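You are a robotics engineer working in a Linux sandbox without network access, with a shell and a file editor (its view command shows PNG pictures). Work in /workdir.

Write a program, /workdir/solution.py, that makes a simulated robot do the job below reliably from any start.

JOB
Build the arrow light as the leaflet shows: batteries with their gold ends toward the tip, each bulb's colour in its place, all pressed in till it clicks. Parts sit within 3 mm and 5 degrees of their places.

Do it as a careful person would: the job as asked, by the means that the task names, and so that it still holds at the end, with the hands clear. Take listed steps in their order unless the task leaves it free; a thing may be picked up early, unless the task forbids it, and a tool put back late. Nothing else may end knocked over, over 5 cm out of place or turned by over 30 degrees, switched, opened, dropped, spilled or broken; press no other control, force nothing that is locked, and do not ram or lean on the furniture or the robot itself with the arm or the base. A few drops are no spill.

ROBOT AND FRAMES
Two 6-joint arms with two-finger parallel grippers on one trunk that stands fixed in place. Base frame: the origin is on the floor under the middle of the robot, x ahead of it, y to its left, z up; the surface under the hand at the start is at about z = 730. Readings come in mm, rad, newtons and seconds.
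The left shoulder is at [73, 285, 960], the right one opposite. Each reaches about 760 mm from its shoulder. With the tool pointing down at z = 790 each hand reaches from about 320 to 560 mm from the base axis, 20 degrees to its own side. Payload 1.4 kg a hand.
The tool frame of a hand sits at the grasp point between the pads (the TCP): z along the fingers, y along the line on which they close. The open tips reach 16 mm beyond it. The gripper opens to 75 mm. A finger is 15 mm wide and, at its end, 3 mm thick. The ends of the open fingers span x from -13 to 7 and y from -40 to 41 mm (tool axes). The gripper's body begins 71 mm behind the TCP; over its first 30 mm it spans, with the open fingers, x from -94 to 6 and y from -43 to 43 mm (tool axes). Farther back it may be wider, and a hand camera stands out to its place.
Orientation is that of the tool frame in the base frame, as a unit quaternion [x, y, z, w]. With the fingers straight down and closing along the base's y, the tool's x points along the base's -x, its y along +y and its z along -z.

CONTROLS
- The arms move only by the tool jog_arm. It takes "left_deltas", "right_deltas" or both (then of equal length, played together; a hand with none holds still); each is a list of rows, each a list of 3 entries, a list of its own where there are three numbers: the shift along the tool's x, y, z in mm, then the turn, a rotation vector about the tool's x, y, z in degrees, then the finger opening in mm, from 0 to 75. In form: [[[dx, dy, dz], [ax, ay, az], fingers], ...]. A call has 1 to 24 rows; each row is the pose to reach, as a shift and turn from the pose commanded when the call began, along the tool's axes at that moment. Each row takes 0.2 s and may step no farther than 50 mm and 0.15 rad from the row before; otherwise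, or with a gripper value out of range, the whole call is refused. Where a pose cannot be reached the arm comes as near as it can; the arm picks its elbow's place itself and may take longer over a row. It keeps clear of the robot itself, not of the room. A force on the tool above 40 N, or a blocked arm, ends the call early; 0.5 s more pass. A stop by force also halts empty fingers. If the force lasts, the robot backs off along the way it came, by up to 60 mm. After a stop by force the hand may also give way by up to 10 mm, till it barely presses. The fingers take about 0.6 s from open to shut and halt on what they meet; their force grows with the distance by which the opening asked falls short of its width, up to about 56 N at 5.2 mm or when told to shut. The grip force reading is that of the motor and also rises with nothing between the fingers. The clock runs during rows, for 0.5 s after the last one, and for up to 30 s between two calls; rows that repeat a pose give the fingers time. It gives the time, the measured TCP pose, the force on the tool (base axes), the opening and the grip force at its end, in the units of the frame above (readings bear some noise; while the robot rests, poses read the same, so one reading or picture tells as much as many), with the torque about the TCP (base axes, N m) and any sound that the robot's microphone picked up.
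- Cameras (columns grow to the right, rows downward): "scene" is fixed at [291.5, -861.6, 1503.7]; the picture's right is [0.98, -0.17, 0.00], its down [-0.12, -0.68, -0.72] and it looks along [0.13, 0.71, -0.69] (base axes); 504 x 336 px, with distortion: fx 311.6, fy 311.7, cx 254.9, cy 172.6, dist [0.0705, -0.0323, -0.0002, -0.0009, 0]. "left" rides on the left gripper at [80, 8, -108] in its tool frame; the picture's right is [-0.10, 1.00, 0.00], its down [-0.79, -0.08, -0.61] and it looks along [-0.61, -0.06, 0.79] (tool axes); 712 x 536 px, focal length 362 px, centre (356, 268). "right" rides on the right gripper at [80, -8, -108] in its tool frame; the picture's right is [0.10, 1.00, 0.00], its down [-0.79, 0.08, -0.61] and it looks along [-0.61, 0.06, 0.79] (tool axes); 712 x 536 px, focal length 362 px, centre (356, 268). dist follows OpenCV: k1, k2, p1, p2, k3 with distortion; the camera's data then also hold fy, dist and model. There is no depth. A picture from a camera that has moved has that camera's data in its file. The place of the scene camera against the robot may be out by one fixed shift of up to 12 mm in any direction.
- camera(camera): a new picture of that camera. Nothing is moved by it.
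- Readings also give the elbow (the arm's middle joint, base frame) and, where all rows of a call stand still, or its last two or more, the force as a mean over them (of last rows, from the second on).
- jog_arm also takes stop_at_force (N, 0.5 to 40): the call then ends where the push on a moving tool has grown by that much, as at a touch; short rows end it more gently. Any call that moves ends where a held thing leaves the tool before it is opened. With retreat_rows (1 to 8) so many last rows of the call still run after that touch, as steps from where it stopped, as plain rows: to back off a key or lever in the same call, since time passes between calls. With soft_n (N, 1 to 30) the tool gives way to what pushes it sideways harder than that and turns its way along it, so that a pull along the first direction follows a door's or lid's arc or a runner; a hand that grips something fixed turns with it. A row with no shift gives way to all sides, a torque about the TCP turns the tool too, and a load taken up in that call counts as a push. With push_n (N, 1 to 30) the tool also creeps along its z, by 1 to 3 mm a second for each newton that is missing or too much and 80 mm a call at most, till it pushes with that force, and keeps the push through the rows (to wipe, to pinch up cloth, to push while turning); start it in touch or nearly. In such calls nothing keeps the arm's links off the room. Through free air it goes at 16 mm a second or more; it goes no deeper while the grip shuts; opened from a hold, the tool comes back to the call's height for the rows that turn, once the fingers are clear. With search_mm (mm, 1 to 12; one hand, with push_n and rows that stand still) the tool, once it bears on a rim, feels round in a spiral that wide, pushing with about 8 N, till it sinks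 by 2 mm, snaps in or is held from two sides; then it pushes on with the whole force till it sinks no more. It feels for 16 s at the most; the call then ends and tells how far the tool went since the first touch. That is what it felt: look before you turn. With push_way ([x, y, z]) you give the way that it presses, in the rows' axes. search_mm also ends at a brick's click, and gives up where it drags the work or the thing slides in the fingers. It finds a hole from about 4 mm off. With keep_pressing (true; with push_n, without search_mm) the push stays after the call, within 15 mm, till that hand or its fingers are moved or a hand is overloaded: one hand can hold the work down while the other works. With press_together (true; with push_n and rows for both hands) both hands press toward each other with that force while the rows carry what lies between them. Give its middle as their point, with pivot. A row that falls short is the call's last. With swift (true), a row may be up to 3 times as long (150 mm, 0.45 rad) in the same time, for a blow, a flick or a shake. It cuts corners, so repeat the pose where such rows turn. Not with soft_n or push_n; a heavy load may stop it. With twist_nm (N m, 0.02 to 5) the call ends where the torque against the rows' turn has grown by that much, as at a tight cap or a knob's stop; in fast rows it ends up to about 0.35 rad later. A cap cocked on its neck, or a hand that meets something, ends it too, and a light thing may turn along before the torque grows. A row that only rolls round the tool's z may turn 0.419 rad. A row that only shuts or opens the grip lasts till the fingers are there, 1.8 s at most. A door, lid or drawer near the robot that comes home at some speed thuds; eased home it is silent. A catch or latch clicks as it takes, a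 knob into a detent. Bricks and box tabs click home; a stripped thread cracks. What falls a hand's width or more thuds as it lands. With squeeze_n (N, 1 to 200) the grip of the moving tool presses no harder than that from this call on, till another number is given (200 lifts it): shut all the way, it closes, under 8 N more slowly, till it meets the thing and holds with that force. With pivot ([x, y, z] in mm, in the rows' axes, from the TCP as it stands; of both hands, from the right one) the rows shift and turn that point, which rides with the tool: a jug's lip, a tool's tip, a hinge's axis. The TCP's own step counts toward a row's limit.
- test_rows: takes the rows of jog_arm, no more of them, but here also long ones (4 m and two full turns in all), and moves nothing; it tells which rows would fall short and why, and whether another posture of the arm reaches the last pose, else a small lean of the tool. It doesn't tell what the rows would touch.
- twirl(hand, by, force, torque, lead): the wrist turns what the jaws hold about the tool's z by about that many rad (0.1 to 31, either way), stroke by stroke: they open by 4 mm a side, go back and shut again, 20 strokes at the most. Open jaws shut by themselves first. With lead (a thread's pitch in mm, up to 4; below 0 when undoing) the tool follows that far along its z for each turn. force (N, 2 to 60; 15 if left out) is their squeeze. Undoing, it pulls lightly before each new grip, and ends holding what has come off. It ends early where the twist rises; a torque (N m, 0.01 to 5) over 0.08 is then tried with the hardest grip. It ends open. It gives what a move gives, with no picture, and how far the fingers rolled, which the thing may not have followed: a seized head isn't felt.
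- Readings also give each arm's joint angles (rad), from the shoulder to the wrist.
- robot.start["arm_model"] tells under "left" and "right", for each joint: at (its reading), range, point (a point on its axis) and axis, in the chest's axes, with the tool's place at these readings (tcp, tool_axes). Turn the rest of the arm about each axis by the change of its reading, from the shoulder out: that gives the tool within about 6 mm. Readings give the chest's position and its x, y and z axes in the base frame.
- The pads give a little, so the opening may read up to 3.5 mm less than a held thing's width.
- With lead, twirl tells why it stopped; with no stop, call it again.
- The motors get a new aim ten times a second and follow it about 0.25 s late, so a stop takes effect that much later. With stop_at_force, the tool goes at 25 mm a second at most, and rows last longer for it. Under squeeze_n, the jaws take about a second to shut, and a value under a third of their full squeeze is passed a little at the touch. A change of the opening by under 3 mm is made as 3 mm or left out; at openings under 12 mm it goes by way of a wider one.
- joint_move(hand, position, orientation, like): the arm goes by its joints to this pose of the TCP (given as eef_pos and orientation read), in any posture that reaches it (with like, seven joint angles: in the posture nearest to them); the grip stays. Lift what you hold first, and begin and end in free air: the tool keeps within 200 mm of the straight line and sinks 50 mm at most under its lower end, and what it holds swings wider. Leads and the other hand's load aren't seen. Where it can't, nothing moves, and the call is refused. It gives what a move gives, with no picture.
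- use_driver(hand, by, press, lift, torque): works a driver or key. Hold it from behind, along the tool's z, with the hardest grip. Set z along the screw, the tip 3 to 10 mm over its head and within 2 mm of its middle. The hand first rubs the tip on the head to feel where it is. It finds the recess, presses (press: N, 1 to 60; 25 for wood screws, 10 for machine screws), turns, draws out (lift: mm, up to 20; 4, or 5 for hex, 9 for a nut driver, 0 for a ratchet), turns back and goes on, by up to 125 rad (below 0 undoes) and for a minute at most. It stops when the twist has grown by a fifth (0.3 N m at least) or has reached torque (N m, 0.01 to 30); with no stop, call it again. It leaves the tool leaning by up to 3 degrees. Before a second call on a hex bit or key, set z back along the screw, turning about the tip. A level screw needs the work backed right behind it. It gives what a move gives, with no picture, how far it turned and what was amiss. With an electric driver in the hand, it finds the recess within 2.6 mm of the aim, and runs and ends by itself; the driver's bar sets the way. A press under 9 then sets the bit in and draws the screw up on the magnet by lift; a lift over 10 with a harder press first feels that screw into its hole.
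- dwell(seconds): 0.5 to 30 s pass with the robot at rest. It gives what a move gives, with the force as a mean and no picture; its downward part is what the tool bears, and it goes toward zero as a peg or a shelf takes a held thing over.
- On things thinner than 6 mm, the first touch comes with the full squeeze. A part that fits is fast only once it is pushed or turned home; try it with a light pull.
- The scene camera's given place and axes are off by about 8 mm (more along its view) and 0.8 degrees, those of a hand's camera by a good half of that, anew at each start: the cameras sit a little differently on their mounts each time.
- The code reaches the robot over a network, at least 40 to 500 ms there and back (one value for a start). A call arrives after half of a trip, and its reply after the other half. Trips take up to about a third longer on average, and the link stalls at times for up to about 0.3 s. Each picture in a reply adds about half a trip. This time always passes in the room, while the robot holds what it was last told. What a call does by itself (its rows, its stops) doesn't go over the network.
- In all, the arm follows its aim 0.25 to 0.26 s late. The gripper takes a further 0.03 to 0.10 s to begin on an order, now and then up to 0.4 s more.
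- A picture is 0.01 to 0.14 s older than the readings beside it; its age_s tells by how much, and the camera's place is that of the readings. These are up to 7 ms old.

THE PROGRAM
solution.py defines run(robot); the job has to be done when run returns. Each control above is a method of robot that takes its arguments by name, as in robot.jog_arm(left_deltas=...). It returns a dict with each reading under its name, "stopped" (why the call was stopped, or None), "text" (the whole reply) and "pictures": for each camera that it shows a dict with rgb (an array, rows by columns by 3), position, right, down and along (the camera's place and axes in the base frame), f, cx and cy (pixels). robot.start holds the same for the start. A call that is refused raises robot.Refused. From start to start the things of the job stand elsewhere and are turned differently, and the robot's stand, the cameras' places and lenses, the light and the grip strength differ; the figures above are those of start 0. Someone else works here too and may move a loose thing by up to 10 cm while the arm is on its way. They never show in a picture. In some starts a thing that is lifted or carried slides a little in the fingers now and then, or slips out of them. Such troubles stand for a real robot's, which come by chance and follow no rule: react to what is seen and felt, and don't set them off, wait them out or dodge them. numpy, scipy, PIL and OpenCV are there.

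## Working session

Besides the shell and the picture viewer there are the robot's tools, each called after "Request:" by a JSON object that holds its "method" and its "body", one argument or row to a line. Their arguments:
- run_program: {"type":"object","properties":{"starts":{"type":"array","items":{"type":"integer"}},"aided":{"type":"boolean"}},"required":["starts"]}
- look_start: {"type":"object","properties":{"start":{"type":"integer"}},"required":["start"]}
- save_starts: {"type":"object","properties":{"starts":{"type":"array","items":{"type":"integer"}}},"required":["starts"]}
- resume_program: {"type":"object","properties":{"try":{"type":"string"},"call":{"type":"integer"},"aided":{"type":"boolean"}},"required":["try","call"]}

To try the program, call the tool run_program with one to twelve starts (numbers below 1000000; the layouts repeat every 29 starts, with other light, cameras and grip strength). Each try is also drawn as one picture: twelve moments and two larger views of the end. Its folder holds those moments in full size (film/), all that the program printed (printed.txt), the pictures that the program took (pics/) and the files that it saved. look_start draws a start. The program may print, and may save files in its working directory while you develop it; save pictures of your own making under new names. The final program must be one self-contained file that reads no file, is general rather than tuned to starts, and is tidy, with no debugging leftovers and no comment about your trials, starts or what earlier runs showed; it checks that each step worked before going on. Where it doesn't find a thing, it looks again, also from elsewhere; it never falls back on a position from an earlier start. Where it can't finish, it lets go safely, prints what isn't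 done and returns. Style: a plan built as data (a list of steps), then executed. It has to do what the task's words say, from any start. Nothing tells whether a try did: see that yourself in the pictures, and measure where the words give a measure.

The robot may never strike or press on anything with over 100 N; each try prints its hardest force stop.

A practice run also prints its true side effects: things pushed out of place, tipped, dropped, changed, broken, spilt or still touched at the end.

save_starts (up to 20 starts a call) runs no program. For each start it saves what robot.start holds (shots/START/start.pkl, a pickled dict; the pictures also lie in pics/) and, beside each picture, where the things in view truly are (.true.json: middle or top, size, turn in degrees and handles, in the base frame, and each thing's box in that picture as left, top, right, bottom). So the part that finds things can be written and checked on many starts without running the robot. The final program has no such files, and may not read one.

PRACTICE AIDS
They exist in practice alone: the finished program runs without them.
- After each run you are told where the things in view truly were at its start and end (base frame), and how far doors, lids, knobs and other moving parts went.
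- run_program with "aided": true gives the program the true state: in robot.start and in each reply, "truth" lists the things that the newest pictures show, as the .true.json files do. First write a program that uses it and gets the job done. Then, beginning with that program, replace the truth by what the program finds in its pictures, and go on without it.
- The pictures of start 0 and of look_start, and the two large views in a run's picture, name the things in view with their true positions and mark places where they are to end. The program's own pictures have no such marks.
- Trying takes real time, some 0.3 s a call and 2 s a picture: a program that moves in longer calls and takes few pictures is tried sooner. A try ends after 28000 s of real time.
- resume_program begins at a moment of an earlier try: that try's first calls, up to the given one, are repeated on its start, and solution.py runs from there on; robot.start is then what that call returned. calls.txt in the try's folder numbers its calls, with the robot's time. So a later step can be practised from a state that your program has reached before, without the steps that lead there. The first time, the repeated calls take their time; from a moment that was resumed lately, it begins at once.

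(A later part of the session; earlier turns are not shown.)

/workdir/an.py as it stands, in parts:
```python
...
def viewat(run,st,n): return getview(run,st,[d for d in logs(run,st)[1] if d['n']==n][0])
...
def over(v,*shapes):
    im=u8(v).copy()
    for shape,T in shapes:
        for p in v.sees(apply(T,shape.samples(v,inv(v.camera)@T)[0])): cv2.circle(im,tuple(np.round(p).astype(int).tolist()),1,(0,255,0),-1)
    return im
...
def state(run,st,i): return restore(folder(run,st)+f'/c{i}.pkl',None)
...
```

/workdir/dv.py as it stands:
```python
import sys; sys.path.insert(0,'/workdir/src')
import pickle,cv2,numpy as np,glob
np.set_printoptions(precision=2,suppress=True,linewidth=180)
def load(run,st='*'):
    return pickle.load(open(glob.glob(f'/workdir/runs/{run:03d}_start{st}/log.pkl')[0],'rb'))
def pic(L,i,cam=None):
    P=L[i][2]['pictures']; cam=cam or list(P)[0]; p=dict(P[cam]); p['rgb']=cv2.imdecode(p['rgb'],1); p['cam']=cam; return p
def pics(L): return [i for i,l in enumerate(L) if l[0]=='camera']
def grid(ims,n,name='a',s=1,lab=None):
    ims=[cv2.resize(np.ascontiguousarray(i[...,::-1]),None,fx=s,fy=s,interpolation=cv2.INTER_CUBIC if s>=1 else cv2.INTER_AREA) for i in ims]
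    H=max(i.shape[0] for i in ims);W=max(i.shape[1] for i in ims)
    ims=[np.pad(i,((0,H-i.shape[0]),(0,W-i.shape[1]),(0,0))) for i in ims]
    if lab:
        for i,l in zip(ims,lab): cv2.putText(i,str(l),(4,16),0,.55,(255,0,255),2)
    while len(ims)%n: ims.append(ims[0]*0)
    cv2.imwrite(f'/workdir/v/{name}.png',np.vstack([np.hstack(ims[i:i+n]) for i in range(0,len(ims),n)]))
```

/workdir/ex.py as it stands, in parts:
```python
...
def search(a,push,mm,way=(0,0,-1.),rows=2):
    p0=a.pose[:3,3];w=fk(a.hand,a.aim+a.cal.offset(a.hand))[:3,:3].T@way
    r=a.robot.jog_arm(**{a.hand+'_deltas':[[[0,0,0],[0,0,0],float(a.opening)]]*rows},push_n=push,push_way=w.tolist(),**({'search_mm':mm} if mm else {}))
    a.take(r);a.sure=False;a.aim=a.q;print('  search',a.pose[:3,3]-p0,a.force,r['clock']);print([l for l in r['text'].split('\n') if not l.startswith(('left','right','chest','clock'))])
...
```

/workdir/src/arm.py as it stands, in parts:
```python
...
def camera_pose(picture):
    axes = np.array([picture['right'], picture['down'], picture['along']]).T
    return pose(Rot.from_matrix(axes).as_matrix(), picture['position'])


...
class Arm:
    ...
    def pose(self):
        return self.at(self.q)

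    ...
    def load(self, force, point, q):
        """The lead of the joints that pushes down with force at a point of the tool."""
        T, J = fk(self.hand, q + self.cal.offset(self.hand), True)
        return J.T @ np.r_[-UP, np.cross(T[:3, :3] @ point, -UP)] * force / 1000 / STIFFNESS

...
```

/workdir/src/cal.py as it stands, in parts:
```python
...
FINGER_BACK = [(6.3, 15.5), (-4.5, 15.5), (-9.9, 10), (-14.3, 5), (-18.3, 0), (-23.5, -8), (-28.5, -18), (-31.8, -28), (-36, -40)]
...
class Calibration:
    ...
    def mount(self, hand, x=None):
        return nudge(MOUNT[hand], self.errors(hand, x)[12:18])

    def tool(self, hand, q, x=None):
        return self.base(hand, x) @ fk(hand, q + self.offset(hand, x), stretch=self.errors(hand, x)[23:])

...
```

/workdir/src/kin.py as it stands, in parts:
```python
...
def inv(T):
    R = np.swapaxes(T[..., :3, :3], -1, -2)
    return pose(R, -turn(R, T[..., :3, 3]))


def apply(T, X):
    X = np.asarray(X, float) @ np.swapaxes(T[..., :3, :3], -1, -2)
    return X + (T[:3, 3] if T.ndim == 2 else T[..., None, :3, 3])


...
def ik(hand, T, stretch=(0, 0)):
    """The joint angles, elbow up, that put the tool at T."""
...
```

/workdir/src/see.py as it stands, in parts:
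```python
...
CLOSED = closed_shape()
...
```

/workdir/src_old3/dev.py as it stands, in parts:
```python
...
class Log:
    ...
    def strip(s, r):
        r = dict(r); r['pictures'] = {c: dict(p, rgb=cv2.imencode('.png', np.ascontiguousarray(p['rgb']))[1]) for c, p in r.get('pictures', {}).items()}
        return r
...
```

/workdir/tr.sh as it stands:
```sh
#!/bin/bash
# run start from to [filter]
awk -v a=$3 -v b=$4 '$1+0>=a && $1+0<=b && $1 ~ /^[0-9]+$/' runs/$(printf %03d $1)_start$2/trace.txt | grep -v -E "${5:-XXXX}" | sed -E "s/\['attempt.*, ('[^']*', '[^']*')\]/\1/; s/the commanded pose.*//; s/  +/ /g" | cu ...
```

```bash
cd /workdir && grep -n "FAILED\|=====" runs/031_start14/trace.txt | cut -c1-90 | tail -14; ./tr.sh 31 14 860 960 'reach|height_over' | cut -c1-150 | head -50
```

```text
337: 413   712 FAILED the fingers did not get down round the red ['attempt:2255', 'fetch:2
383: 473   813 ======== 8 red bulb on the wing cpu 70
449: 551   939 ======== 9 yellow bulb right of the plaque cpu 78
496: 611  1049 ======== 10 yellow bulb left of the plaque cpu 83
549: 673  1159 ======== 11 yellow bulb at the tip cpu 91
595: 733  1255 ======== 12 blue bulb at the tail cpu 95
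645: 804  1394 FAILED the blue does not line up ['attempt:2256', 'put_in:2164', 'line_up:2
686: 861  1501 FAILED the blue does not line up ['attempt:2256', 'put_in:2164', 'line_up:2
727: 920  1609 FAILED the blue does not line up ['attempt:2256', 'put_in:2164', 'line_up:2
768: 981  1719 FAILED the blue does not line up ['attempt:2256', 'put_in:2164', 'line_up:2
809:1041  1828 FAILED the blue does not line up ['attempt:2256', 'put_in:2164', 'line_up:2
823:1059  1856 FAILED the fingers did not get down round the blue ['attempt:2255', 'fetch:
902:1119  1944 ======== 13 blue bulb at the neck cpu 121
949:1176  2031 ======== 14 blue bulb on the wing cpu 125
 861 1501 look r ['case'] (365.6,41.5,-35.7) err[-0.4 -0.5 0. ] dyaw0.3
 861 1501 FAILED the blue does not line up 'put_in:2164', 'line_up:2131'
 861 1501 recover held True width 24.1
 862 1503 set_aside 
 865 1508 look r ['board'] 
 865 1508 feel w24.1 [-1.9 0.4 4.7] z[-0.7, 0.01, -0.71] x[-0.71, -0.04, 0.7] err[ 1. -1.5 0.9]
 870 1516 set_aside blue [ 340. -290. 742.9] ax[-0.17, 0.95, 0.26] flat=False s1000
 873 1519 look r ['board'] 
 873 1519 inspect blue [ 338.6 -292. 743. ] ax[-0.16, 0.95, 0.26] flat=True s35 err[ 1.1 -0.6 -0.3]
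 876 1522 look r ['board'] 
 876 1522 close_on right blue [ 338.8 -292. 742. ] ax[-0.16, 0.95, 0.26] flat=True s35 err[ 1.2 -0.5 -1.4] tool [ 338.6 -290.9 748.2] lean-28 roll0 ya
 881 1531 close_on width 24.1 G [-2.5 -0. 6.9] z[-0.73, -0.0, -0.68] x[-0.68, -0.0, 0.73]
 882 1531 look r ['board'] 
 882 1531 feel w24.1 [-3.4 0.6 6.1] z[-0.72, 0.03, -0.69] x[-0.69, -0.01, 0.72] err[ 0.1 -1.2 0.1]
 885 1538 look r [] 
 885 1538 feel w24.1 [-2.6 0.1 4.5] z[-0.73, 0.02, -0.68] x[-0.68, -0.03, 0.73] err[-2. 2. 1.]
 885 1538 find_case 
 888 1544 look r ['case'] (365.5,41.6,-35.7) err[-0.5 -0.4 0. ] dyaw0.3
 891 1550 look r [] 
 891 1550 feel w24.1 [-2.2 0.1 3.6] z[-0.73, 0.01, -0.69] x[-0.69, 0.0, 0.73] err[-0.2 -0.2 1.5]
 891 1550 find_case 
 894 1556 look r ['case'] (365.5,41.6,-35.7) err[-0.5 -0.4 0. ] dyaw0.3
 897 1562 look r [] 
 897 1562 feel w24.1 [-1.8 0.1 3.2] z[-0.72, 0.01, -0.7] x[-0.7, 0.04, 0.72] err[ 0.3 -0. 0.5]
 897 1562 find_case 
 900 1569 look r ['case'] (365.5,41.6,-35.7) err[-0.5 -0.4 0. ] dyaw0.3
 903 1575 look r [] 
 903 1575 feel w24.1 [-1.7 0.2 2.9] z[-0.71, 0.02, -0.7] x[-0.7, 0.03, 0.71] err[ 0.2 -1.3 1.3]
 903 1575 find_case 
 906 1582 look r ['case'] (365.5,41.6,-35.7) err[-0.5 -0.4 0. ] dyaw0.3
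 910 1589 look r [] 
 910 1589 feel w24.1 [-1.8 0.4 3.2] z[-0.71, 0.03, -0.7] x[-0.7, 0.02, 0.71] err[ 0.1 -0.1 1.2]
 910 1589 find_case 
 914 1596 look r ['case'] (365.5,41.6,-35.7) err[-0.5 -0.4 0. ] dyaw0.3
 917 1602 look r [] 
 917 1602 feel w24.1 [-1.6 0.1 2.9] z[-0.71, 0.01, -0.7] x[-0.7, 0.05, 0.71] err[-0.5 -0.7 1.6]
 917 1602 find_case 
 920 1609 look r ['case'] (365.4,41.6,-35.7) err[-0.6 -0.4 0. ] dyaw0.3
 920 1609 FAILED the blue does not line up 'put_in:2164', 'line_up:2131'
 920 1609 recover held True width 24.1
 921 1611 set_aside 
 924 1615 look r ['board'] 
 924 1615 feel w24.1 [-2.3 0.2 4.3] z[-0.72, 0.01, -0.7] x[-0.7, 0.05, 0.71] err[ 0.5 -0.9 1.9]
 928 1623 set_aside blue [ 340. -290. 742.9] ax[-0.17, 0.95, 0.26] flat=False s1000
 931 1626 look r ['board'] 
 931 1626 inspect blue [ 340.1 -291.5 742.9] ax[-0.14, 0.96, 0.26] flat=True s35 err[ 0.4 -1.1 -0.4]
 934 1629 look r ['board'] 
 934 1629 close_on right blue [ 340.3 -291.8 742.4] ax[-0.15, 0.95, 0.26] flat=True s35 err[ 0.6 -1.4 -0.9] tool [ 340.1 -290.8 748.7] lean-28 roll0 y
 939 1638 close_on width 24.1 G [-2.2 0. 6.4] z[-0.73, -0.0, -0.68] x[-0.68, -0.0, 0.73]
 940 1638 look r ['board'] 
```

```bash
cd /workdir && cat > /tmp/x.py <<'E'
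exec(open('an.py').read())
ims=[];lab=[]
for run,st,n in ((31,14,885),(31,0,363),(31,0,366),(31,0,375),(31,0,380),(31,0,386)):
    v=viewat(run,st,n);d=v.d
    ims.append(over(v,(CLOSED,d['things']['case']))[:440,60:660]);lab.append(f'{st} {n}')
grid(ims,3,lab=lab)
E
python3 /tmp/x.py
```

```text
(no output)
```

View /workdir/v/a.png

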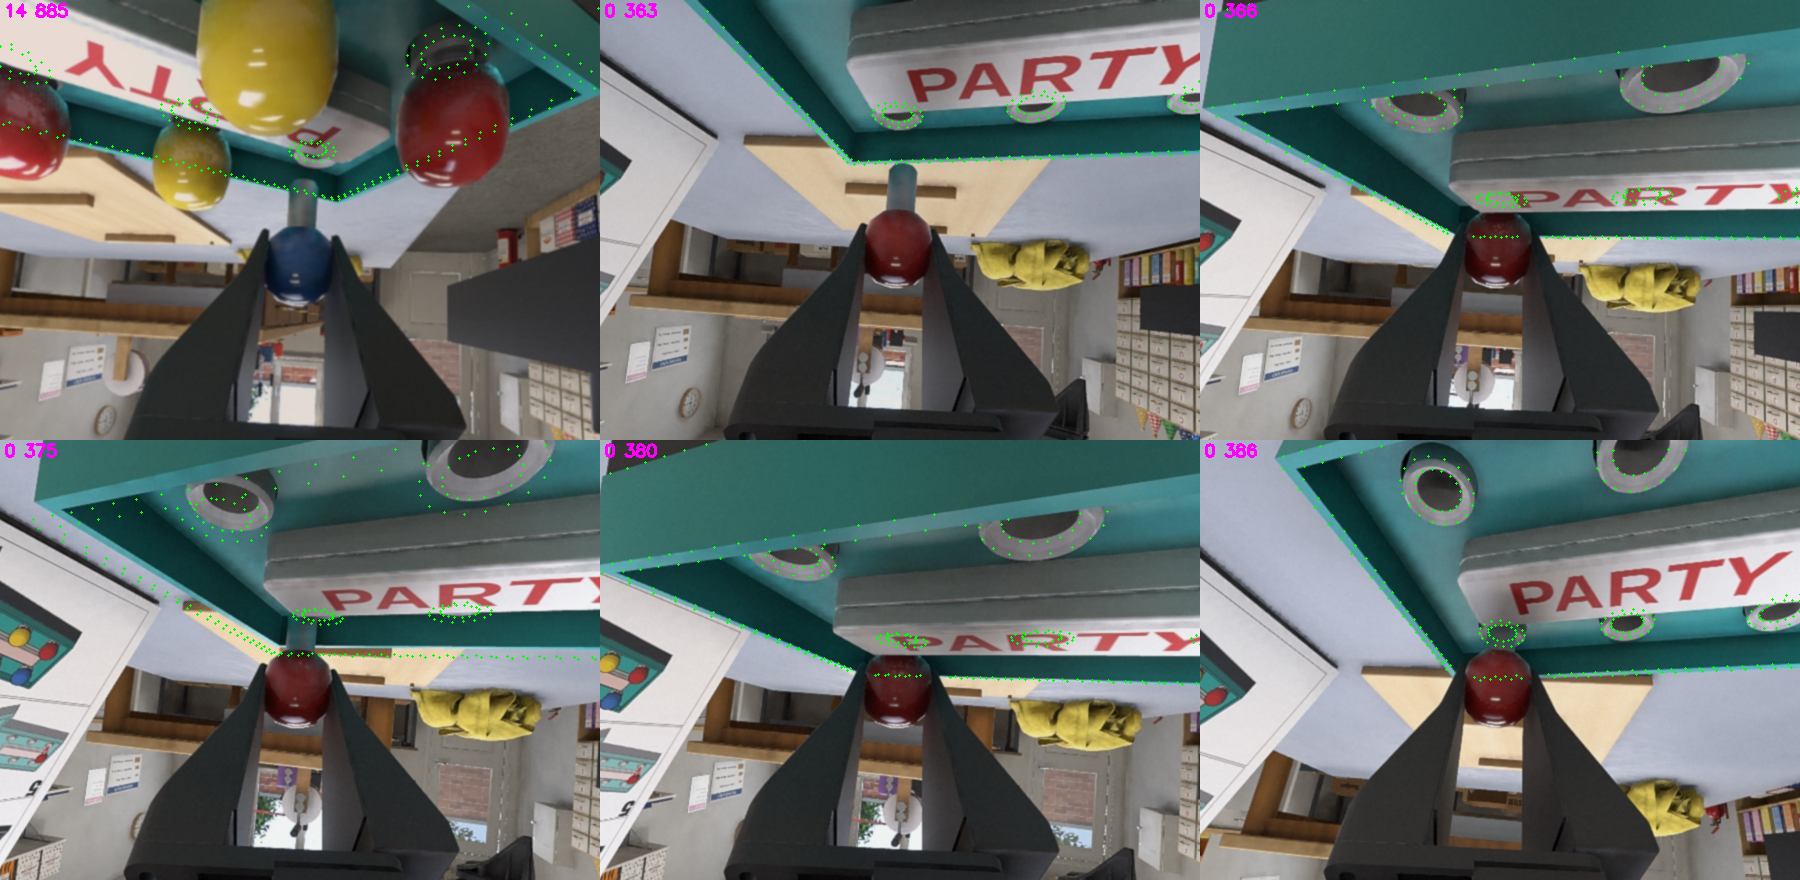

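```bash
cd /workdir && ./tr.sh 31 7 900 975 'look ' | cut -c1-230 | head -40; echo; grep -h "close_on right blue" runs/031_start7/trace.txt | tail -3| cut -c1-250;  grep -h "close_on right blue" runs/031_start6/trace.txt | tail -3| cut -c1-250; ./tr.sh 31 6 1345 1375 'look '
```

```text
 900 1538 inspect blue [ 303.4 -331.1 742.8] ax[0.06, 0.96, 0.26] flat=True s33 err[-0.1 0.2 -0.5]
 903 1541 close_on right blue [ 302.5 -331.6 743.6] ax[0.02, 0.97, 0.26] flat=True s33 err[-0.7 -0.2 0.3] tool [ 302.5 -329. 749.4] lean-42 roll0 yaw89 cost 5.0 hold (0, 0, 0)
 904 1543 reach [-1.3 -0.9 1.1] F1.5
 905 1545 reach [-1.5 -0.9 7.4] F9.4
 905 1545 height_over 9.9 F[-3.6 -1.7 9.4]
 905 1545 FAILED the fingers did not get down round the blue 'new:2358', 'close_on:1823'
 905 1545 recover held False width 38.1
 909 1551 inspect blue [ 315.5 -142.6 742.3] ax[-0.35, -0.9, 0.26] flat=True s24 err[-0.3 0.5 -3.1]
 912 1556 close_on right blue [ 315.7 -143.1 743.6] ax[-0.38, -0.89, 0.26] flat=True s24 err[ 0.2 -0.1 -1.7] tool [ 315.3 -146.1 749.2] lean10 roll0 yaw82 cost 1.3 hold (0, 0,
 913 1558 reach [1.7 0.2 0.5] F1.3
 915 1562 reach [-1.2 -1.5 0.2] F-0.2
 915 1562 height_over 0.2 F[-0.5 -0.8 -0.2]
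 917 1566 close_on width 25.9 G [-3.3 -0. 6.4] z[0.88, 0.25, -0.41] x[0.41, 0.06, 0.91]
 918 1566 feel w25.9 [-2.3 0.2 7.1] z[0.95, 0.22, -0.23] x[0.23, 0.01, 0.97] err[-0.5 -0.2 -1.2]
 918 1566 set_aside 
 921 1571 feel w25.8 [-5.2 0.6 11.1] z[0.97, 0.24, -0.02] x[0.03, -0.07, 1.0] err[-2.7 1. -3.7]
 922 1573 reach [-0.1 1.7 -0.8] F0.3
 925 1579 set_aside blue [ 280. -250. 742.9] ax[0.48, -0.84, 0.26] flat=False s1000
 928 1582 inspect blue [ 283.9 -245.3 742.2] ax[0.48, -0.84, 0.26] flat=True s30 err[-0.4 1.2 -1.1]
 932 1592 close_on right blue [ 281.9 -245.2 741.5] ax[0.47, -0.84, 0.26] flat=True s30 err[-2.3 1.4 -1.9] tool [ 283.3 -247.6 749.2] lean-34 roll0 yaw-61 cost 5.5 hold (0, 0,
 933 1594 reach [-0.5 -0.5 0.8] F1.2
 934 1596 reach [-1.5 1.3 10.6] F11.6
 934 1596 height_over 13.7 F[-1.6 -0.2 11.6]
 934 1596 FAILED the fingers did not get down round the blue 'new:2358', 'close_on:1823'
 934 1596 recover held False width 37.8
 938 1600 inspect blue [ 301.6 -331.3 742.6] ax[0.06, 0.96, 0.26] flat=True s30 err[-1.9 0. -0.7]
 942 1610 close_on right blue [ 302.2 -331.6 744.8] ax[0.03, 0.97, 0.26] flat=True s30 err[-1.1 -0.3 1.4] tool [ 302.3 -328.8 752.5] lean-34 roll0 yaw88 cost 5.5 hold (0, 0, 0
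 943 1612 reach [1. 0.2 0.1] F1.1
 944 1614 reach [ 0.6 -0.8 6.7] F10.7
 944 1614 height_over 9.6 F[-0.5 -1.6 10.7]
 944 1614 FAILED the fingers did not get down round the blue 'new:2358', 'close_on:1823'
 944 1614 recover held False width 37.8
 948 1618 inspect blue [ 283.6 -245.8 743.1] ax[0.48, -0.84, 0.26] flat=True s30 err[-0.6 0.8 -0.3]
 952 1626 close_on right blue [ 282. -245.4 742. ] ax[0.48, -0.84, 0.26] flat=True s30 err[-2.3 1.2 -1.3] tool [ 283.4 -247.8 749.8] lean-34 roll0 yaw-60 cost 5.5 hold (0, 0, 
 953 1628 reach [ 1.3 -0.1 0.6] F0.5
 954 1630 reach [0.4 0.1 9.7] F10.0
 954 1630 height_over 12.4 F[-0.8 -0.4 10. ]
 954 1630 FAILED the fingers did not get down round the blue 'new:2358', 'close_on:1823'
 954 1630 recover held False width 37.8
 958 1635 inspect blue [ 283.1 -245.9 742.6] ax[0.48, -0.84, 0.26] flat=True s37 err[-1.2 0.6 -0.7]

 991  1692 close_on right blue [ 301.9 -331.6  744.2] ax[0.06, 0.96, 0.26] flat=True s29 err[-1.6 -0.3  0.8] tool [ 302.1 -328.8  751.9] lean-34 roll0 yaw87 cost 5.5 hold (0, 0, 0) 25.7
1001  1706 close_on right blue [ 302.5 -331.8  743.4] ax[0.07, 0.96, 0.26] flat=True s28 err[-1.1 -0.4  0. ] tool [ 302.7 -329.   751.1] lean-34 roll0 yaw86 cost 5.5 hold (0, 0, 0) 25.7
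1011  1723 close_on right blue [ 281.8 -245.8  741.4] ax[0.49, -0.83, 0.26] flat=True s28 err[-2.6  0.7 -1.9] tool [ 283.2 -248.2  749.2] lean-34 roll0 yaw-60 cost 5.5 hold (0, 0, 0) 25.7
1343  2729 close_on right blue [ 306.5 -287.7  741.3] ax[0.16, -0.95, 0.26] flat=True s40 err[-3.   2.9 -2. ] tool [ 306.9 -290.2  747.1] lean-42 roll0 yaw-80 cost 4.1 hold (0, 0, 0) 25.7
1353  2747 close_on right blue [ 306.4 -288.   742.5] ax[0.16, -0.95, 0.26] flat=True s38 err[-3.1  2.6 -0.9] tool [ 306.8 -290.5  748.3] lean-42 roll0 yaw-80 cost 4.1 hold (0, 0, 0) 25.7
1362  2764 close_on right blue [ 306.4 -288.1  742.4] ax[0.16, -0.95, 0.26] flat=True s42 err[-3.   2.5 -0.9] tool [ 306.8 -290.6  748.2] lean-42 roll0 yaw-81 cost 4.1 hold (0, 0, 0) 25.7
1345 2733 reach [ 0.4 0.8 -0.7] F1.0
1346 2736 reach [-1.1 1.7 8.8] F9.6
1346 2736 height_over 11.4 F[-4.3 1.1 9.6]
1346 2736 FAILED the fingers did not get down round the blue 'new:2358', 'close_on:1823'
1346 2736 recover held False width 38.0
1350 2742 inspect blue [ 307. -287.9 743. ] ax[0.17, -0.95, 0.26] flat=True s38 err[-2.5 2.7 -0.4]
1353 2747 close_on right blue [ 306.4 -288. 742.5] ax[0.16, -0.95, 0.26] flat=True s38 err[-3.1 2.6 -0.9] tool [ 306.8 -290.5 748.3] lean-42 roll0 yaw-80 cost 4.1 hold (0, 0, 
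1354 2750 reach [-1.1 1.6 0.4] F1.3
1355 2752 reach [-1. 1.9 7.9] F9.4
1355 2752 height_over 10.4 F[-3.2 0.2 9.4]
1355 2752 FAILED the fingers did not get down round the blue 'new:2358', 'close_on:1823'
1355 2752 recover held False width 38.0
1359 2758 inspect blue [ 307. -287.8 742.8] ax[0.17, -0.95, 0.26] flat=True s42 err[-2.5 2.7 -0.5]
1362 2764 close_on right blue [ 306.4 -288.1 742.4] ax[0.16, -0.95, 0.26] flat=True s42 err[-3. 2.5 -0.9] tool [ 306.8 -290.6 748.2] lean-42 roll0 yaw-81 cost 4.1 hold (0, 0, 
1363 2767 reach [ 0.2 1.2 -1.2] F0.4
1364 2769 reach [0.1 1.8 8.1] F8.7
1364 2769 height_over 10.5 F[-2.7 1.8 8.7]
1364 2769 FAILED the fingers did not get down round the blue 'new:2358', 'close_on:1823'
1364 2769 recover held False width 38.4
```

```bash
cd /workdir && ls runs/031_start7/film runs/031_start6/film; for s in 0 6 7 10 14 17 21 23; do python3 - $s <<'E'
import sys,re
L=open(f'/workdir/runs/031_start{sys.argv[1]}/trace.txt').read().split('\n')
last=None;out=[]
for i,l in enumerate(L):
    if ' close_on ' in l and 'tool' in l: last=l
    if 'height_over' in l and last:
        m=re.search(r'close_on (\w+) (\w+) (\[[^\]]*\]).*tool (\[[^\]]*\]) lean(\S+) roll(\S+) yaw(\S+)',last)
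        h=float(l.split('height_over')[1].split()[0])
        if m and (h>3 or abs(int(m[5]))>=34): out.append(f"{last.split()[0]}:{m[2]} z{m[4].strip('[]').split()[2]} l{m[5]} r{m[6]} h{h}")
        last=None
print(sys.argv[1],' | '.join(out))
E
done
```

```text
runs/031_start6/film:
00_0s.png
01_53s.png
02_151s.png
03_244s.png
04_389s.png
05_609s.png
06_929s.png
07_1146s.png
08_1416s.png
09_1754s.png
10_2275s.png
11_2783s.png

runs/031_start7/film:
00_0s.png
01_47s.png
02_113s.png
03_183s.png
04_292s.png
05_401s.png
06_622s.png
07_813s.png
08_1004s.png
09_1237s.png
10_1446s.png
11_1737s.png
0 437:red z751.5 l-34 r0 h0.6 | 462:red z749.8 l-34 r0 h0.7 | 485:red z749.7 l-34 r0 h0.3 | 506:red z749.7 l-34 r0 h0.8 | 525:red z749.4 l-34 r0 h1.2 | 544:red z749.8 l-34 r0 h0.4 | 563:red z749.6 l-34 r0 h1.6 | 583:red z749.7 l-34 r0 h0.6
6 462:red z754.9 l0 r-35 h7.8 | 1277:blue z748.1 l-42 r0 h11.2 | 1288:blue z747.6 l-42 r0 h11.8 | 1297:blue z748.1 l-42 r0 h9.2 | 1306:blue z747.7 l-42 r0 h11.2 | 1315:blue z747.6 l-42 r0 h11.7 | 1324:blue z748.1 l-42 r0 h9.8 | 1334:blue z748. l-42 r0 h11.2 | 1343:blue z747.1 l-42 r0 h11.4 | 1353:blue z748.3 l-42 r0 h10.4 | 1362:blue z748.2 l-42 r0 h10.5
7 177:battery z749.5 l34 r-7 h1.0 | 426:red z749.1 l-42 r0 h7.5 | 437:red z749.5 l-28 r-9 h3.4 | 481:red z747.5 l-38 r0 h19.1 | 570:red z749.1 l-34 r0 h1.0 | 632:yellow z751.3 l-34 r0 h0.5 | 711:yellow z747.7 l-34 r0 h3.4 | 788:yellow z750.3 l-38 r0 h0.0 | 847:blue z751. l-34 r0 h-0.2 | 903:blue z749.4 l-42 r0 h9.9 | 932:blue z749.2 l-34 r0 h13.7 | 942:blue z752.5 l-34 r0 h9.6 | 952:blue z749.8 l-34 r0 h12.4 | 961:blue z748.9 l-34 r0 h14.6 | 971:blue z752.2 l-34 r0 h11.5 | 981:blue z749.7 l-34 r0 h12.6 | 991:blue z751.9 l-34 r0 h10.7 | 1001:blue z751.1 l-34 r0 h11.3 | 1011:blue z749.2 l-34 r0 h13.7
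10 323:plaque z757.7 l-28 r6 h3.2 | 384:red z748.8 l-34 r0 h1.1 | 703:yellow z747.7 l43 r0 h0.2 | 807:blue z757.9 l34 r0 h-0.6
14 340:red z754.1 l0 r-28 h5.9 | 367:red z749.1 l-34 r0 h0.8 | 410:red z748.3 l5 r0 h8.7 | 480:red z747.6 l10 r0 h3.7 | 679:yellow z751.5 l-20 r26 h7.3 | 818:blue z747.3 l-28 r0 h3.1 | 1056:blue z748.9 l-38 r8 h8.1 | 1182:blue z749.9 l-38 r8 h5.4
17 299:plaque z756. l0 r33 h4.0 | 355:red z750.5 l-34 r0 h0.6 | 445:red z749.7 l-34 r0 h0.7 | 484:yellow z749.3 l-38 r-8 h8.8 | 496:yellow z760.6 l-34 r0 h1.4 | 589:yellow z749.9 l-38 r-8 h6.7 | 598:yellow z749.8 l-38 r-8 h7.0 | 607:yellow z749.5 l-38 r-8 h7.7 | 673:blue z758.4 l-34 r0 h1.8 | 755:blue z747.4 l-28 r0 h4.1 | 815:blue z747.3 l-28 r0 h4.4 | 873:blue z747.1 l-28 r0 h4.5 | 934:blue z747.3 l-28 r0 h4.4 | 1220:blue z747.7 l-28 r0 h4.1
21 78:battery z760.8 l-10 r0 h10.0 | 89:battery z755.8 l-38 r0 h21.1 | 114:battery z758.3 l-28 r-7 h3.3 | 181:battery z760.2 l5 r-8 h7.4 | 191:battery z760.1 l5 r-8 h7.0
23 452:red z749.8 l-34 r0 h0.2 | 565:yellow z758.6 l20 r0 h4.9 | 723:yellow z749. l34 r0 h0.2
```

```bash
cd /workdir && python3 - <<'E'
import cv2,glob
from dv import grid
print(cv2.imread('runs/031_start7/film/10_1446s.png').shape)
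a=cv2.imread('shots/3/pics/000_scene.png')[20:220,250:460,::-1];b=cv2.imread('shots/0/pics/000_scene.png')[80:280,60:270,::-1];c=cv2.imread('shots/21/pics/000_scene.png')[130:330,60:270,::-1];d=cv2.imread('shots/14/pics/000_scene.png')[30:230,60:270,::-1]
grid([a,b,c,d],2,s=3.5)
E
```

```text
(400, 640, 3)
```

View /workdir/v/a.png

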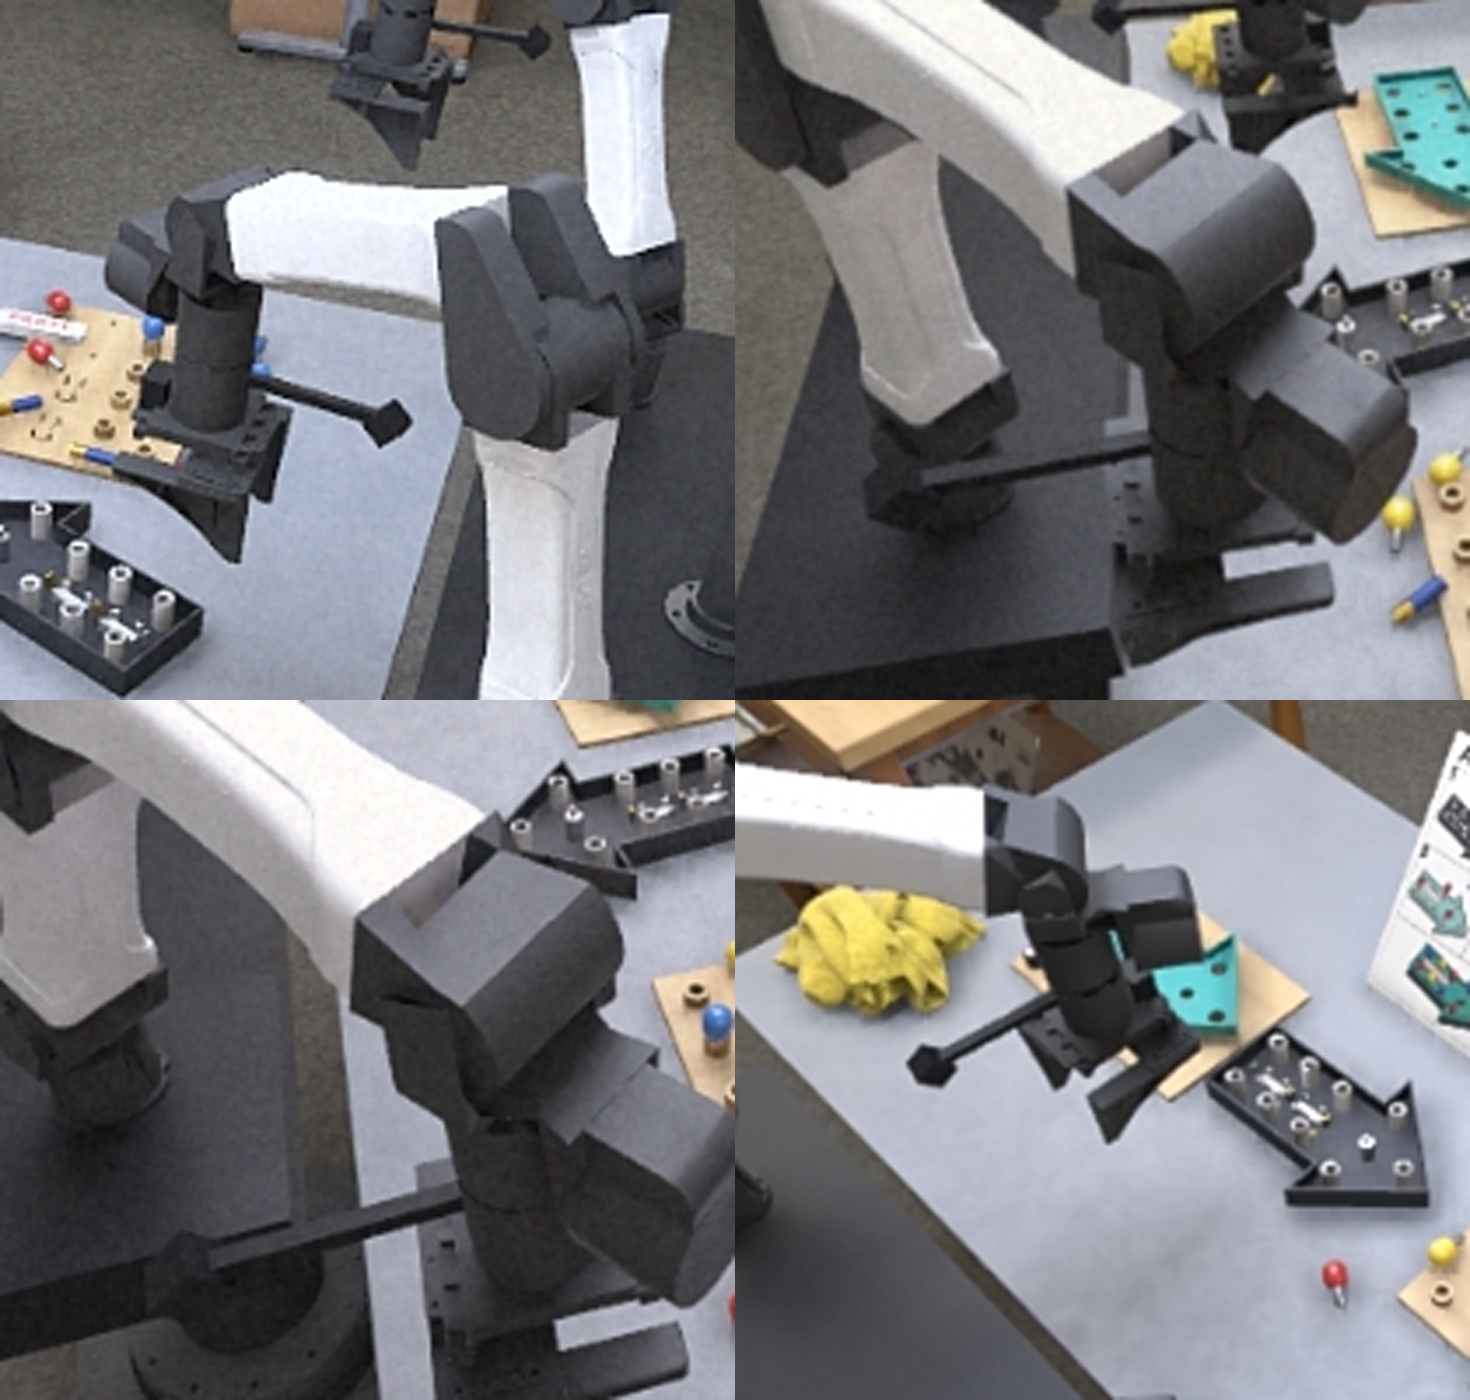

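```bash
cd /workdir && cat > t36.py <<'E'
exec(open('an.py').read())
ims=[]
def box(lo,hi): 
    C=np.array(list(itertools.product(*zip(lo,hi))),float);return [(a,b) for a in C for b in C if (a!=b).sum()==1]
for st,hand in ((14,'left'),(0,'right'),(6,'left'),(7,'left'),(10,'left'),(17,'left')):
    j=state(31,st,1);s=pickle.load(open(f'shots/{st}/start.pkl','rb'));p=s['pictures']['scene'];c=json.load(open(f'shots/{st}/pics/000_scene.json'))
    q=ik(hand,pose(Rot.from_quat(s[hand+'_orientation']).as_matrix(),s[hand+'_eef_pos']));T=j.cal.tool(hand,q)
    C=camera_pose(p);K=np.array([[c['f'],0,c['cx']-.5],[0,c['fy'],c['cy']-.5],[0,0,1]])
    def px(X): return cv2.projectPoints(apply(inv(C)@T,np.array(X,float).reshape(-1,3)),np.zeros(3),np.zeros(3),K,np.array(c['dist'],float))[0][:,0]
    m=px([0,0,-70])[0];S=6;M=np.array([[S,0,300-S*m[0]],[0,S,300-S*m[1]]])
    im=cv2.warpAffine((255*(p['rgb']/255.)**.55).astype(np.uint8),M,(600,600),flags=cv2.INTER_CUBIC)
    def line(a,b,col): 
        u=px([a,b])@M[:,:2].T+M[:,2];cv2.line(im,tuple(u[0].round().astype(int).tolist()),tuple(u[1].round().astype(int).tolist()),col,1)
    for sg in (-1,1):
        P=[(x,sg*37.5,z) for x,z in FINGER_BACK+[(-45,-45),(-94,-45),(-94,-66),(6,-66),(6.3,15.5)]]
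        for a,b in zip(P,P[1:]): line(a,b,(0,255,0))
    for a,b in box((-13,-13,-26),(13,13,0)): line(apply(j.cal.mount(hand),a),apply(j.cal.mount(hand),b),(255,0,0))
    for a,b in box((-94,-43,-101),(6,43,-71)): line(a,b,(255,255,0))
    ims.append(im)
grid(ims,3)
E
python3 t36.py
```

```text
(no output)
```

View /workdir/v/a.png

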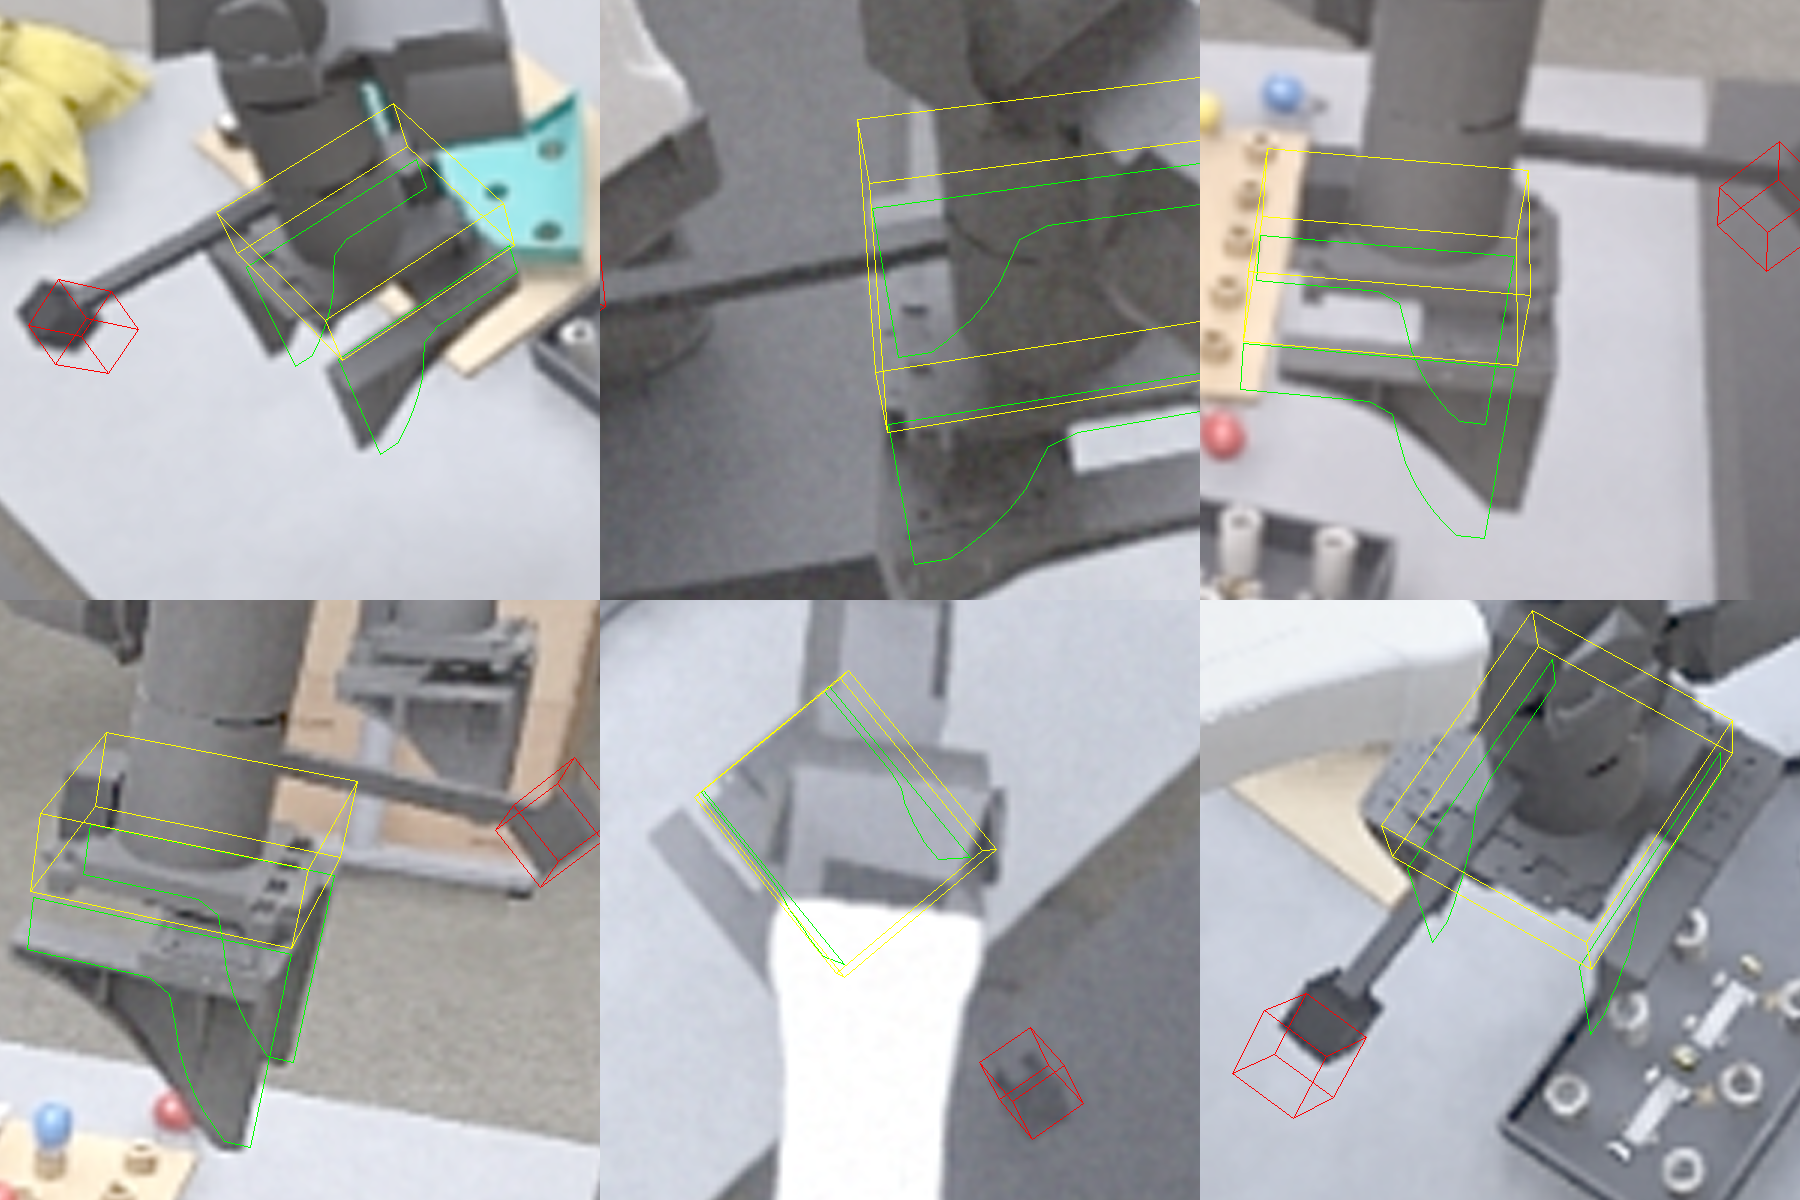

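```bash
cd /workdir && cat > pk.py <<'E'
import sys,re,glob
run=int(sys.argv[1])
for f in sorted(glob.glob(f'/workdir/runs/{run:03d}_start*/trace.txt')):
    out=[];cur=None
    for l in open(f):
        w=l.split()
        if '========' in l: cur=[w[4][:3],0,0,0,0,float(w[1])];out.append(cur)
        elif len(w)>2 and cur:
            cur[1]+=w[2]=='miss';cur[2]+=w[2]=='close_on' and 'tool' in l;cur[3]+=w[2]=='FAILED';cur[4]+=' press_home hard' in l
    print(f.split('_start')[1].split('/')[0],' '.join(f"{c[0]}:g{c[2]}p{c[1]}"+(f'F{c[3]}' if c[3] else '')+(f'P{c[4]}' if c[4]>1 else '') for c in out))
E
python3 pk.py 31; ./tr.sh 31 23 700 960 'reach|look |feel|lower \[' | cut -c1-150 | head -90
```

```text
0 cas:g0p0 bat:g2p2 bat:g1p3 fac:g1p1 kno:g1p1 pla:g3p1F1 red:g11p5F10
10 cas:g1p0 bat:g6p2F1 bat:g1p1 fac:g1p4 kno:g1p2 pla:g1p1 red:g2p1 red:g1p2 red:g2p2P2 yel:g2p2P2 yel:g2p1P2 yel:g2p3 blu:g1p1 blu:g2p1 blu:g0p0F2
14 cas:g1p0 bat:g3p2F1 bat:g2p1 fac:g1p3 kno:g1p1 pla:g1p5 red:g2p2 red:g3p1F1 red:g2p2P2 yel:g2p1 yel:g2p2 yel:g2p1 blu:g8p6F6P2 blu:g2p1 blu:g1p1
17 cas:g1p0 bat:g2p2F1 bat:g2p1 fac:g1p4 kno:g1p4 pla:g2p1F1 red:g2p1 red:g1p1 red:g2p1 yel:g2p1F1 yel:g1p4 yel:g5p1F3 blu:g12p0F10
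21 cas:g1p0 bat:g5p3F3 bat:g10p0F10
23 cas:g1p0 bat:g2p4 bat:g2p2 fac:g1p6 kno:g1p2 pla:g1p1 red:g1p2 red:g1p1P2 red:g2p12P2 yel:g2p1 yel:g6p44F5P3 yel:g0p0F2
6 cas:g1p0 bat:g2p2 bat:g2p3 fac:g1p7 kno:g1p1 pla:g1p2 red:g2p1 red:g2p3 red:g2p1 yel:g1p1 yel:g1p1 yel:g2p2 blu:g10p4F8 blu:g1p1 blu:g11p0F10
7 cas:g1p0 bat:g4p4F2 bat:g2p1 fac:g1p6 kno:g1p2 pla:g2p9F1 red:g6p1F4 red:g1p1 red:g1p1 yel:g2p6 yel:g2p2P2 yel:g2p1 blu:g2p1F1 blu:g12p0F10
 700 1189 height_over 0.0 F[-0.6 0.7 16.4]
 701 1190 height_over -0.2 F[ 0.6 -0.4 22.7]
 702 1191 height_over -0.9 F[ 0.5 -0.4 25.7]
 703 1192 height_over -2.0 F[ 0. -0.1 28.7]
 704 1194 height_over -4.9 F[ 0.3 0. 30.5]
 705 1195 height_over -4.7 F[ 0.1 -1.3 35. ]
 706 1196 # STOP stopped in row 3 (right hand): the arm was blocked (hand on something outside); 
 708 1199 press_home clicked False
 711 1201 shows True err[-2. -0.1 -1.5]
 711 1201 disown yellow bulb left of the plaque
 711 1201 FAILED the yellow bulb left of the plaque does not click ['attempt:2264']
 711 1201 recover held False width 12.2
 714 1203 inspect yellow [358.5 -8. 790. ] ax[-0.0, 0.0, 1.0] flat=True s37 err[-2.5 0. -1. ]
 717 1209 FAILED the yellow is not where it was 'fetch:2093', 'pick_up:2048'
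 717 1209 recover held False width 38.2
 720 1214 inspect yellow [630. -53.9 742.6] ax[0.88, 0.39, 0.26] flat=True s26 err[ 0.1 0.6 -0.8]
 723 1220 close_on right yellow [632.8 -53.8 745.1] ax[0.89, 0.38, 0.26] flat=True s26 err[2.8 0.8 1.8] tool [628.2 -55.8 749. ] lean34 roll0 yaw23 co
 727 1227 height_over 0.2 F[-3.2 -1.1 5.3]
 729 1231 close_on width 25.0 G [-5.1 0. 6.4] z[-0.95, 0.0, 0.32] x[0.32, -0.0, 0.95]
 730 1231 set_aside 
 739 1247 set_aside yellow [ 280. -290. 742.9] ax[0.17, 0.95, 0.26] flat=False s1000
 742 1252 inspect yellow [ 288.7 -294. 743.4] ax[0.34, 0.9, 0.26] flat=True s33 err[-1.4 -0.1 0. ]
 745 1256 close_on right yellow [ 287.4 -294.3 744.6] ax[0.34, 0.9, 0.26] flat=True s33 err[-2.6 -0.5 1.3] tool [ 287.8 -293.4 750.9] lean-28 roll0 ya
 749 1262 height_over 0.1 F[-1. -0.6 0.3]
 751 1266 close_on width 24.2 G [-3.1 -0. 5.4] z[-0.73, 0.01, -0.68] x[-0.68, -0.0, 0.73]
 756 1276 height_over 24.4 F[-1.2 -2.1 7. ]
 756 1276 height_over 24.4 F[-1.2 -2.1 7. ]
 756 1276 lower h24.4 off[14.4 8.9] F[-1.2 -2.1 7. ] search False
 757 1276 miss [17.8 11.6 23.9] turn [ 2.9 -2.9 0. ]
 761 1284 height_over 22.8 F[-3.3 -2.2 8.2]
 761 1284 height_over 22.8 F[-3.3 -2.2 8.2]
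 761 1284 lower h22.8 off[ 6.6 12.5] F[-3.3 -2.2 8.2] search False
 762 1284 miss [ 6.7 18.1 23.7] turn [ 2.5 -2. 0. ]
 766 1293 height_over 23.1 F[-2.2 -1.8 9. ]
 766 1293 height_over 23.1 F[-2.2 -1.8 9. ]
 766 1293 lower h23.1 off[ 4.8 13.5] F[-2.2 -1.8 9. ] search False
 767 1293 miss [ 7.1 17.6 23.7] turn [ 3.4 -1.8 0. ]
 771 1302 height_over 23.0 F[-2.7 -0.9 7.8]
 771 1302 height_over 23.0 F[-2.7 -0.9 7.8]
 771 1302 lower h23.0 off[ 4.9 13.6] F[-2.7 -0.9 7.8] search False
 772 1302 miss [ 7.8 17.1 23.8] turn [ 3.2 -1.7 0. ]
 776 1310 height_over 23.3 F[-3. -1.2 8.4]
 776 1310 height_over 23.3 F[-3. -1.2 8.4]
 776 1310 lower h23.3 off[ 5.6 12.7] F[-3. -1.2 8.4] search False
 777 1310 miss [ 8.3 16.2 24. ] turn [ 2.9 -1.9 0. ]
 781 1319 height_over 23.6 F[-2.8 -1.2 9.3]
 781 1319 height_over 23.6 F[-2.8 -1.2 9.3]
 781 1319 push (9,) {'search_mm': 5}
 783 1336 height_over 23.4 F[ 0.2 -0.5 0.9]
 783 1336 lower h23.4 off[ 8.7 12.8] F[ 0.2 -0.5 0.9] search True
 784 1336 miss [13.7 16.8 24.3] turn [ 4.7 -6.5 0. ]
 788 1345 height_over 23.4 F[-2.9 -0.9 7.8]
 788 1345 height_over 23.4 F[-2.9 -0.9 7.8]
 788 1345 lower h23.4 off[ 8.9 12.2] F[-2.9 -0.9 7.8] search False
 789 1345 miss [12.4 15.5 24.1] turn [ 4. -1.9 0. ]
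 793 1353 height_over 23.1 F[-2.3 -0.4 7.7]
 793 1353 height_over 23.1 F[-2.3 -0.4 7.7]
 793 1353 lower h23.1 off[ 4.7 14.4] F[-2.3 -0.4 7.7] search False
 794 1353 miss [ 8.1 22.1 26.6] turn [5.9 0.7 0. ]
 798 1362 height_over 21.7 F[-2.6 -0.7 6.7]
 798 1362 height_over 21.7 F[-2.6 -0.7 6.7]
 798 1362 lower h21.7 off[ 5.4 15.5] F[-2.6 -0.7 6.7] search False
 799 1362 miss [ 6.4 20.8 23. ] turn [ 2.7 -1.5 0. ]
 803 1370 height_over 23.6 F[-0.9 -1.2 7.4]
 803 1370 height_over 23.6 F[-0.9 -1.2 7.4]
 803 1370 lower h23.6 off[ 8.9 12.8] F[-0.9 -1.2 7.4] search False
 804 1370 miss [11.7 17.2 24. ] turn [ 3.6 -2.5 0. ]
 808 1378 height_over 22.3 F[-1.5 0.1 6.3]
 808 1378 height_over 22.3 F[-1.5 0.1 6.3]
 808 1378 lower h22.3 off[ 4.1 15.2] F[-1.5 0.1 6.3] search False
 809 1378 miss [ 6.6 19.3 23.6] turn [ 3.5 -1.8 0. ]
 813 1387 height_over 22.7 F[-3.7 -1. 7.2]
 813 1387 height_over 22.7 F[-3.7 -1. 7.2]
 813 1387 push (9,) {'search_mm': 5}
 815 1405 height_over 23.6 F[-2.3 -2. 4.6]
 815 1405 lower h23.6 off[-1.5 19.4] F[-2.3 -2. 4.6] search True
 816 1405 miss [ 6.7 22.5 24. ] turn [ 7.2 -9.6 0. ]
 820 1414 height_over 22.1 F[-3.5 -0.6 7.5]
 820 1414 height_over 22.1 F[-3.5 -0.6 7.5]
 820 1414 lower h22.1 off[ 2.4 15.4] F[-3.5 -0.6 7.5] search False
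 821 1414 miss [ 2. 16. 24.1] turn [-4.4 4.7 0. ]
 825 1424 height_over 24.9 F[0.6 1.1 4.5]
 825 1424 height_over 24.9 F[0.6 1.1 4.5]
 825 1424 lower h24.9 off[11.1 13.2] F[0.6 1.1 4.5] search False
 826 1424 miss [15.8 16. 24.7] turn [ 7.6 -0.4 0. ]
 832 1435 height_over 21.5 F[-2.1 -0.6 6.4]
 832 1435 height_over 21.5 F[-2.1 -0.6 6.4]
 832 1435 lower h21.5 off[ 1.5 16.4] F[-2.1 -0.6 6.4] search False
 833 1435 miss [ 3.2 20.8 23.1] turn [ 3.9 -0.9 0. ]
 837 1444 height_over 22.8 F[-4.5 -3.1 9.9]
```

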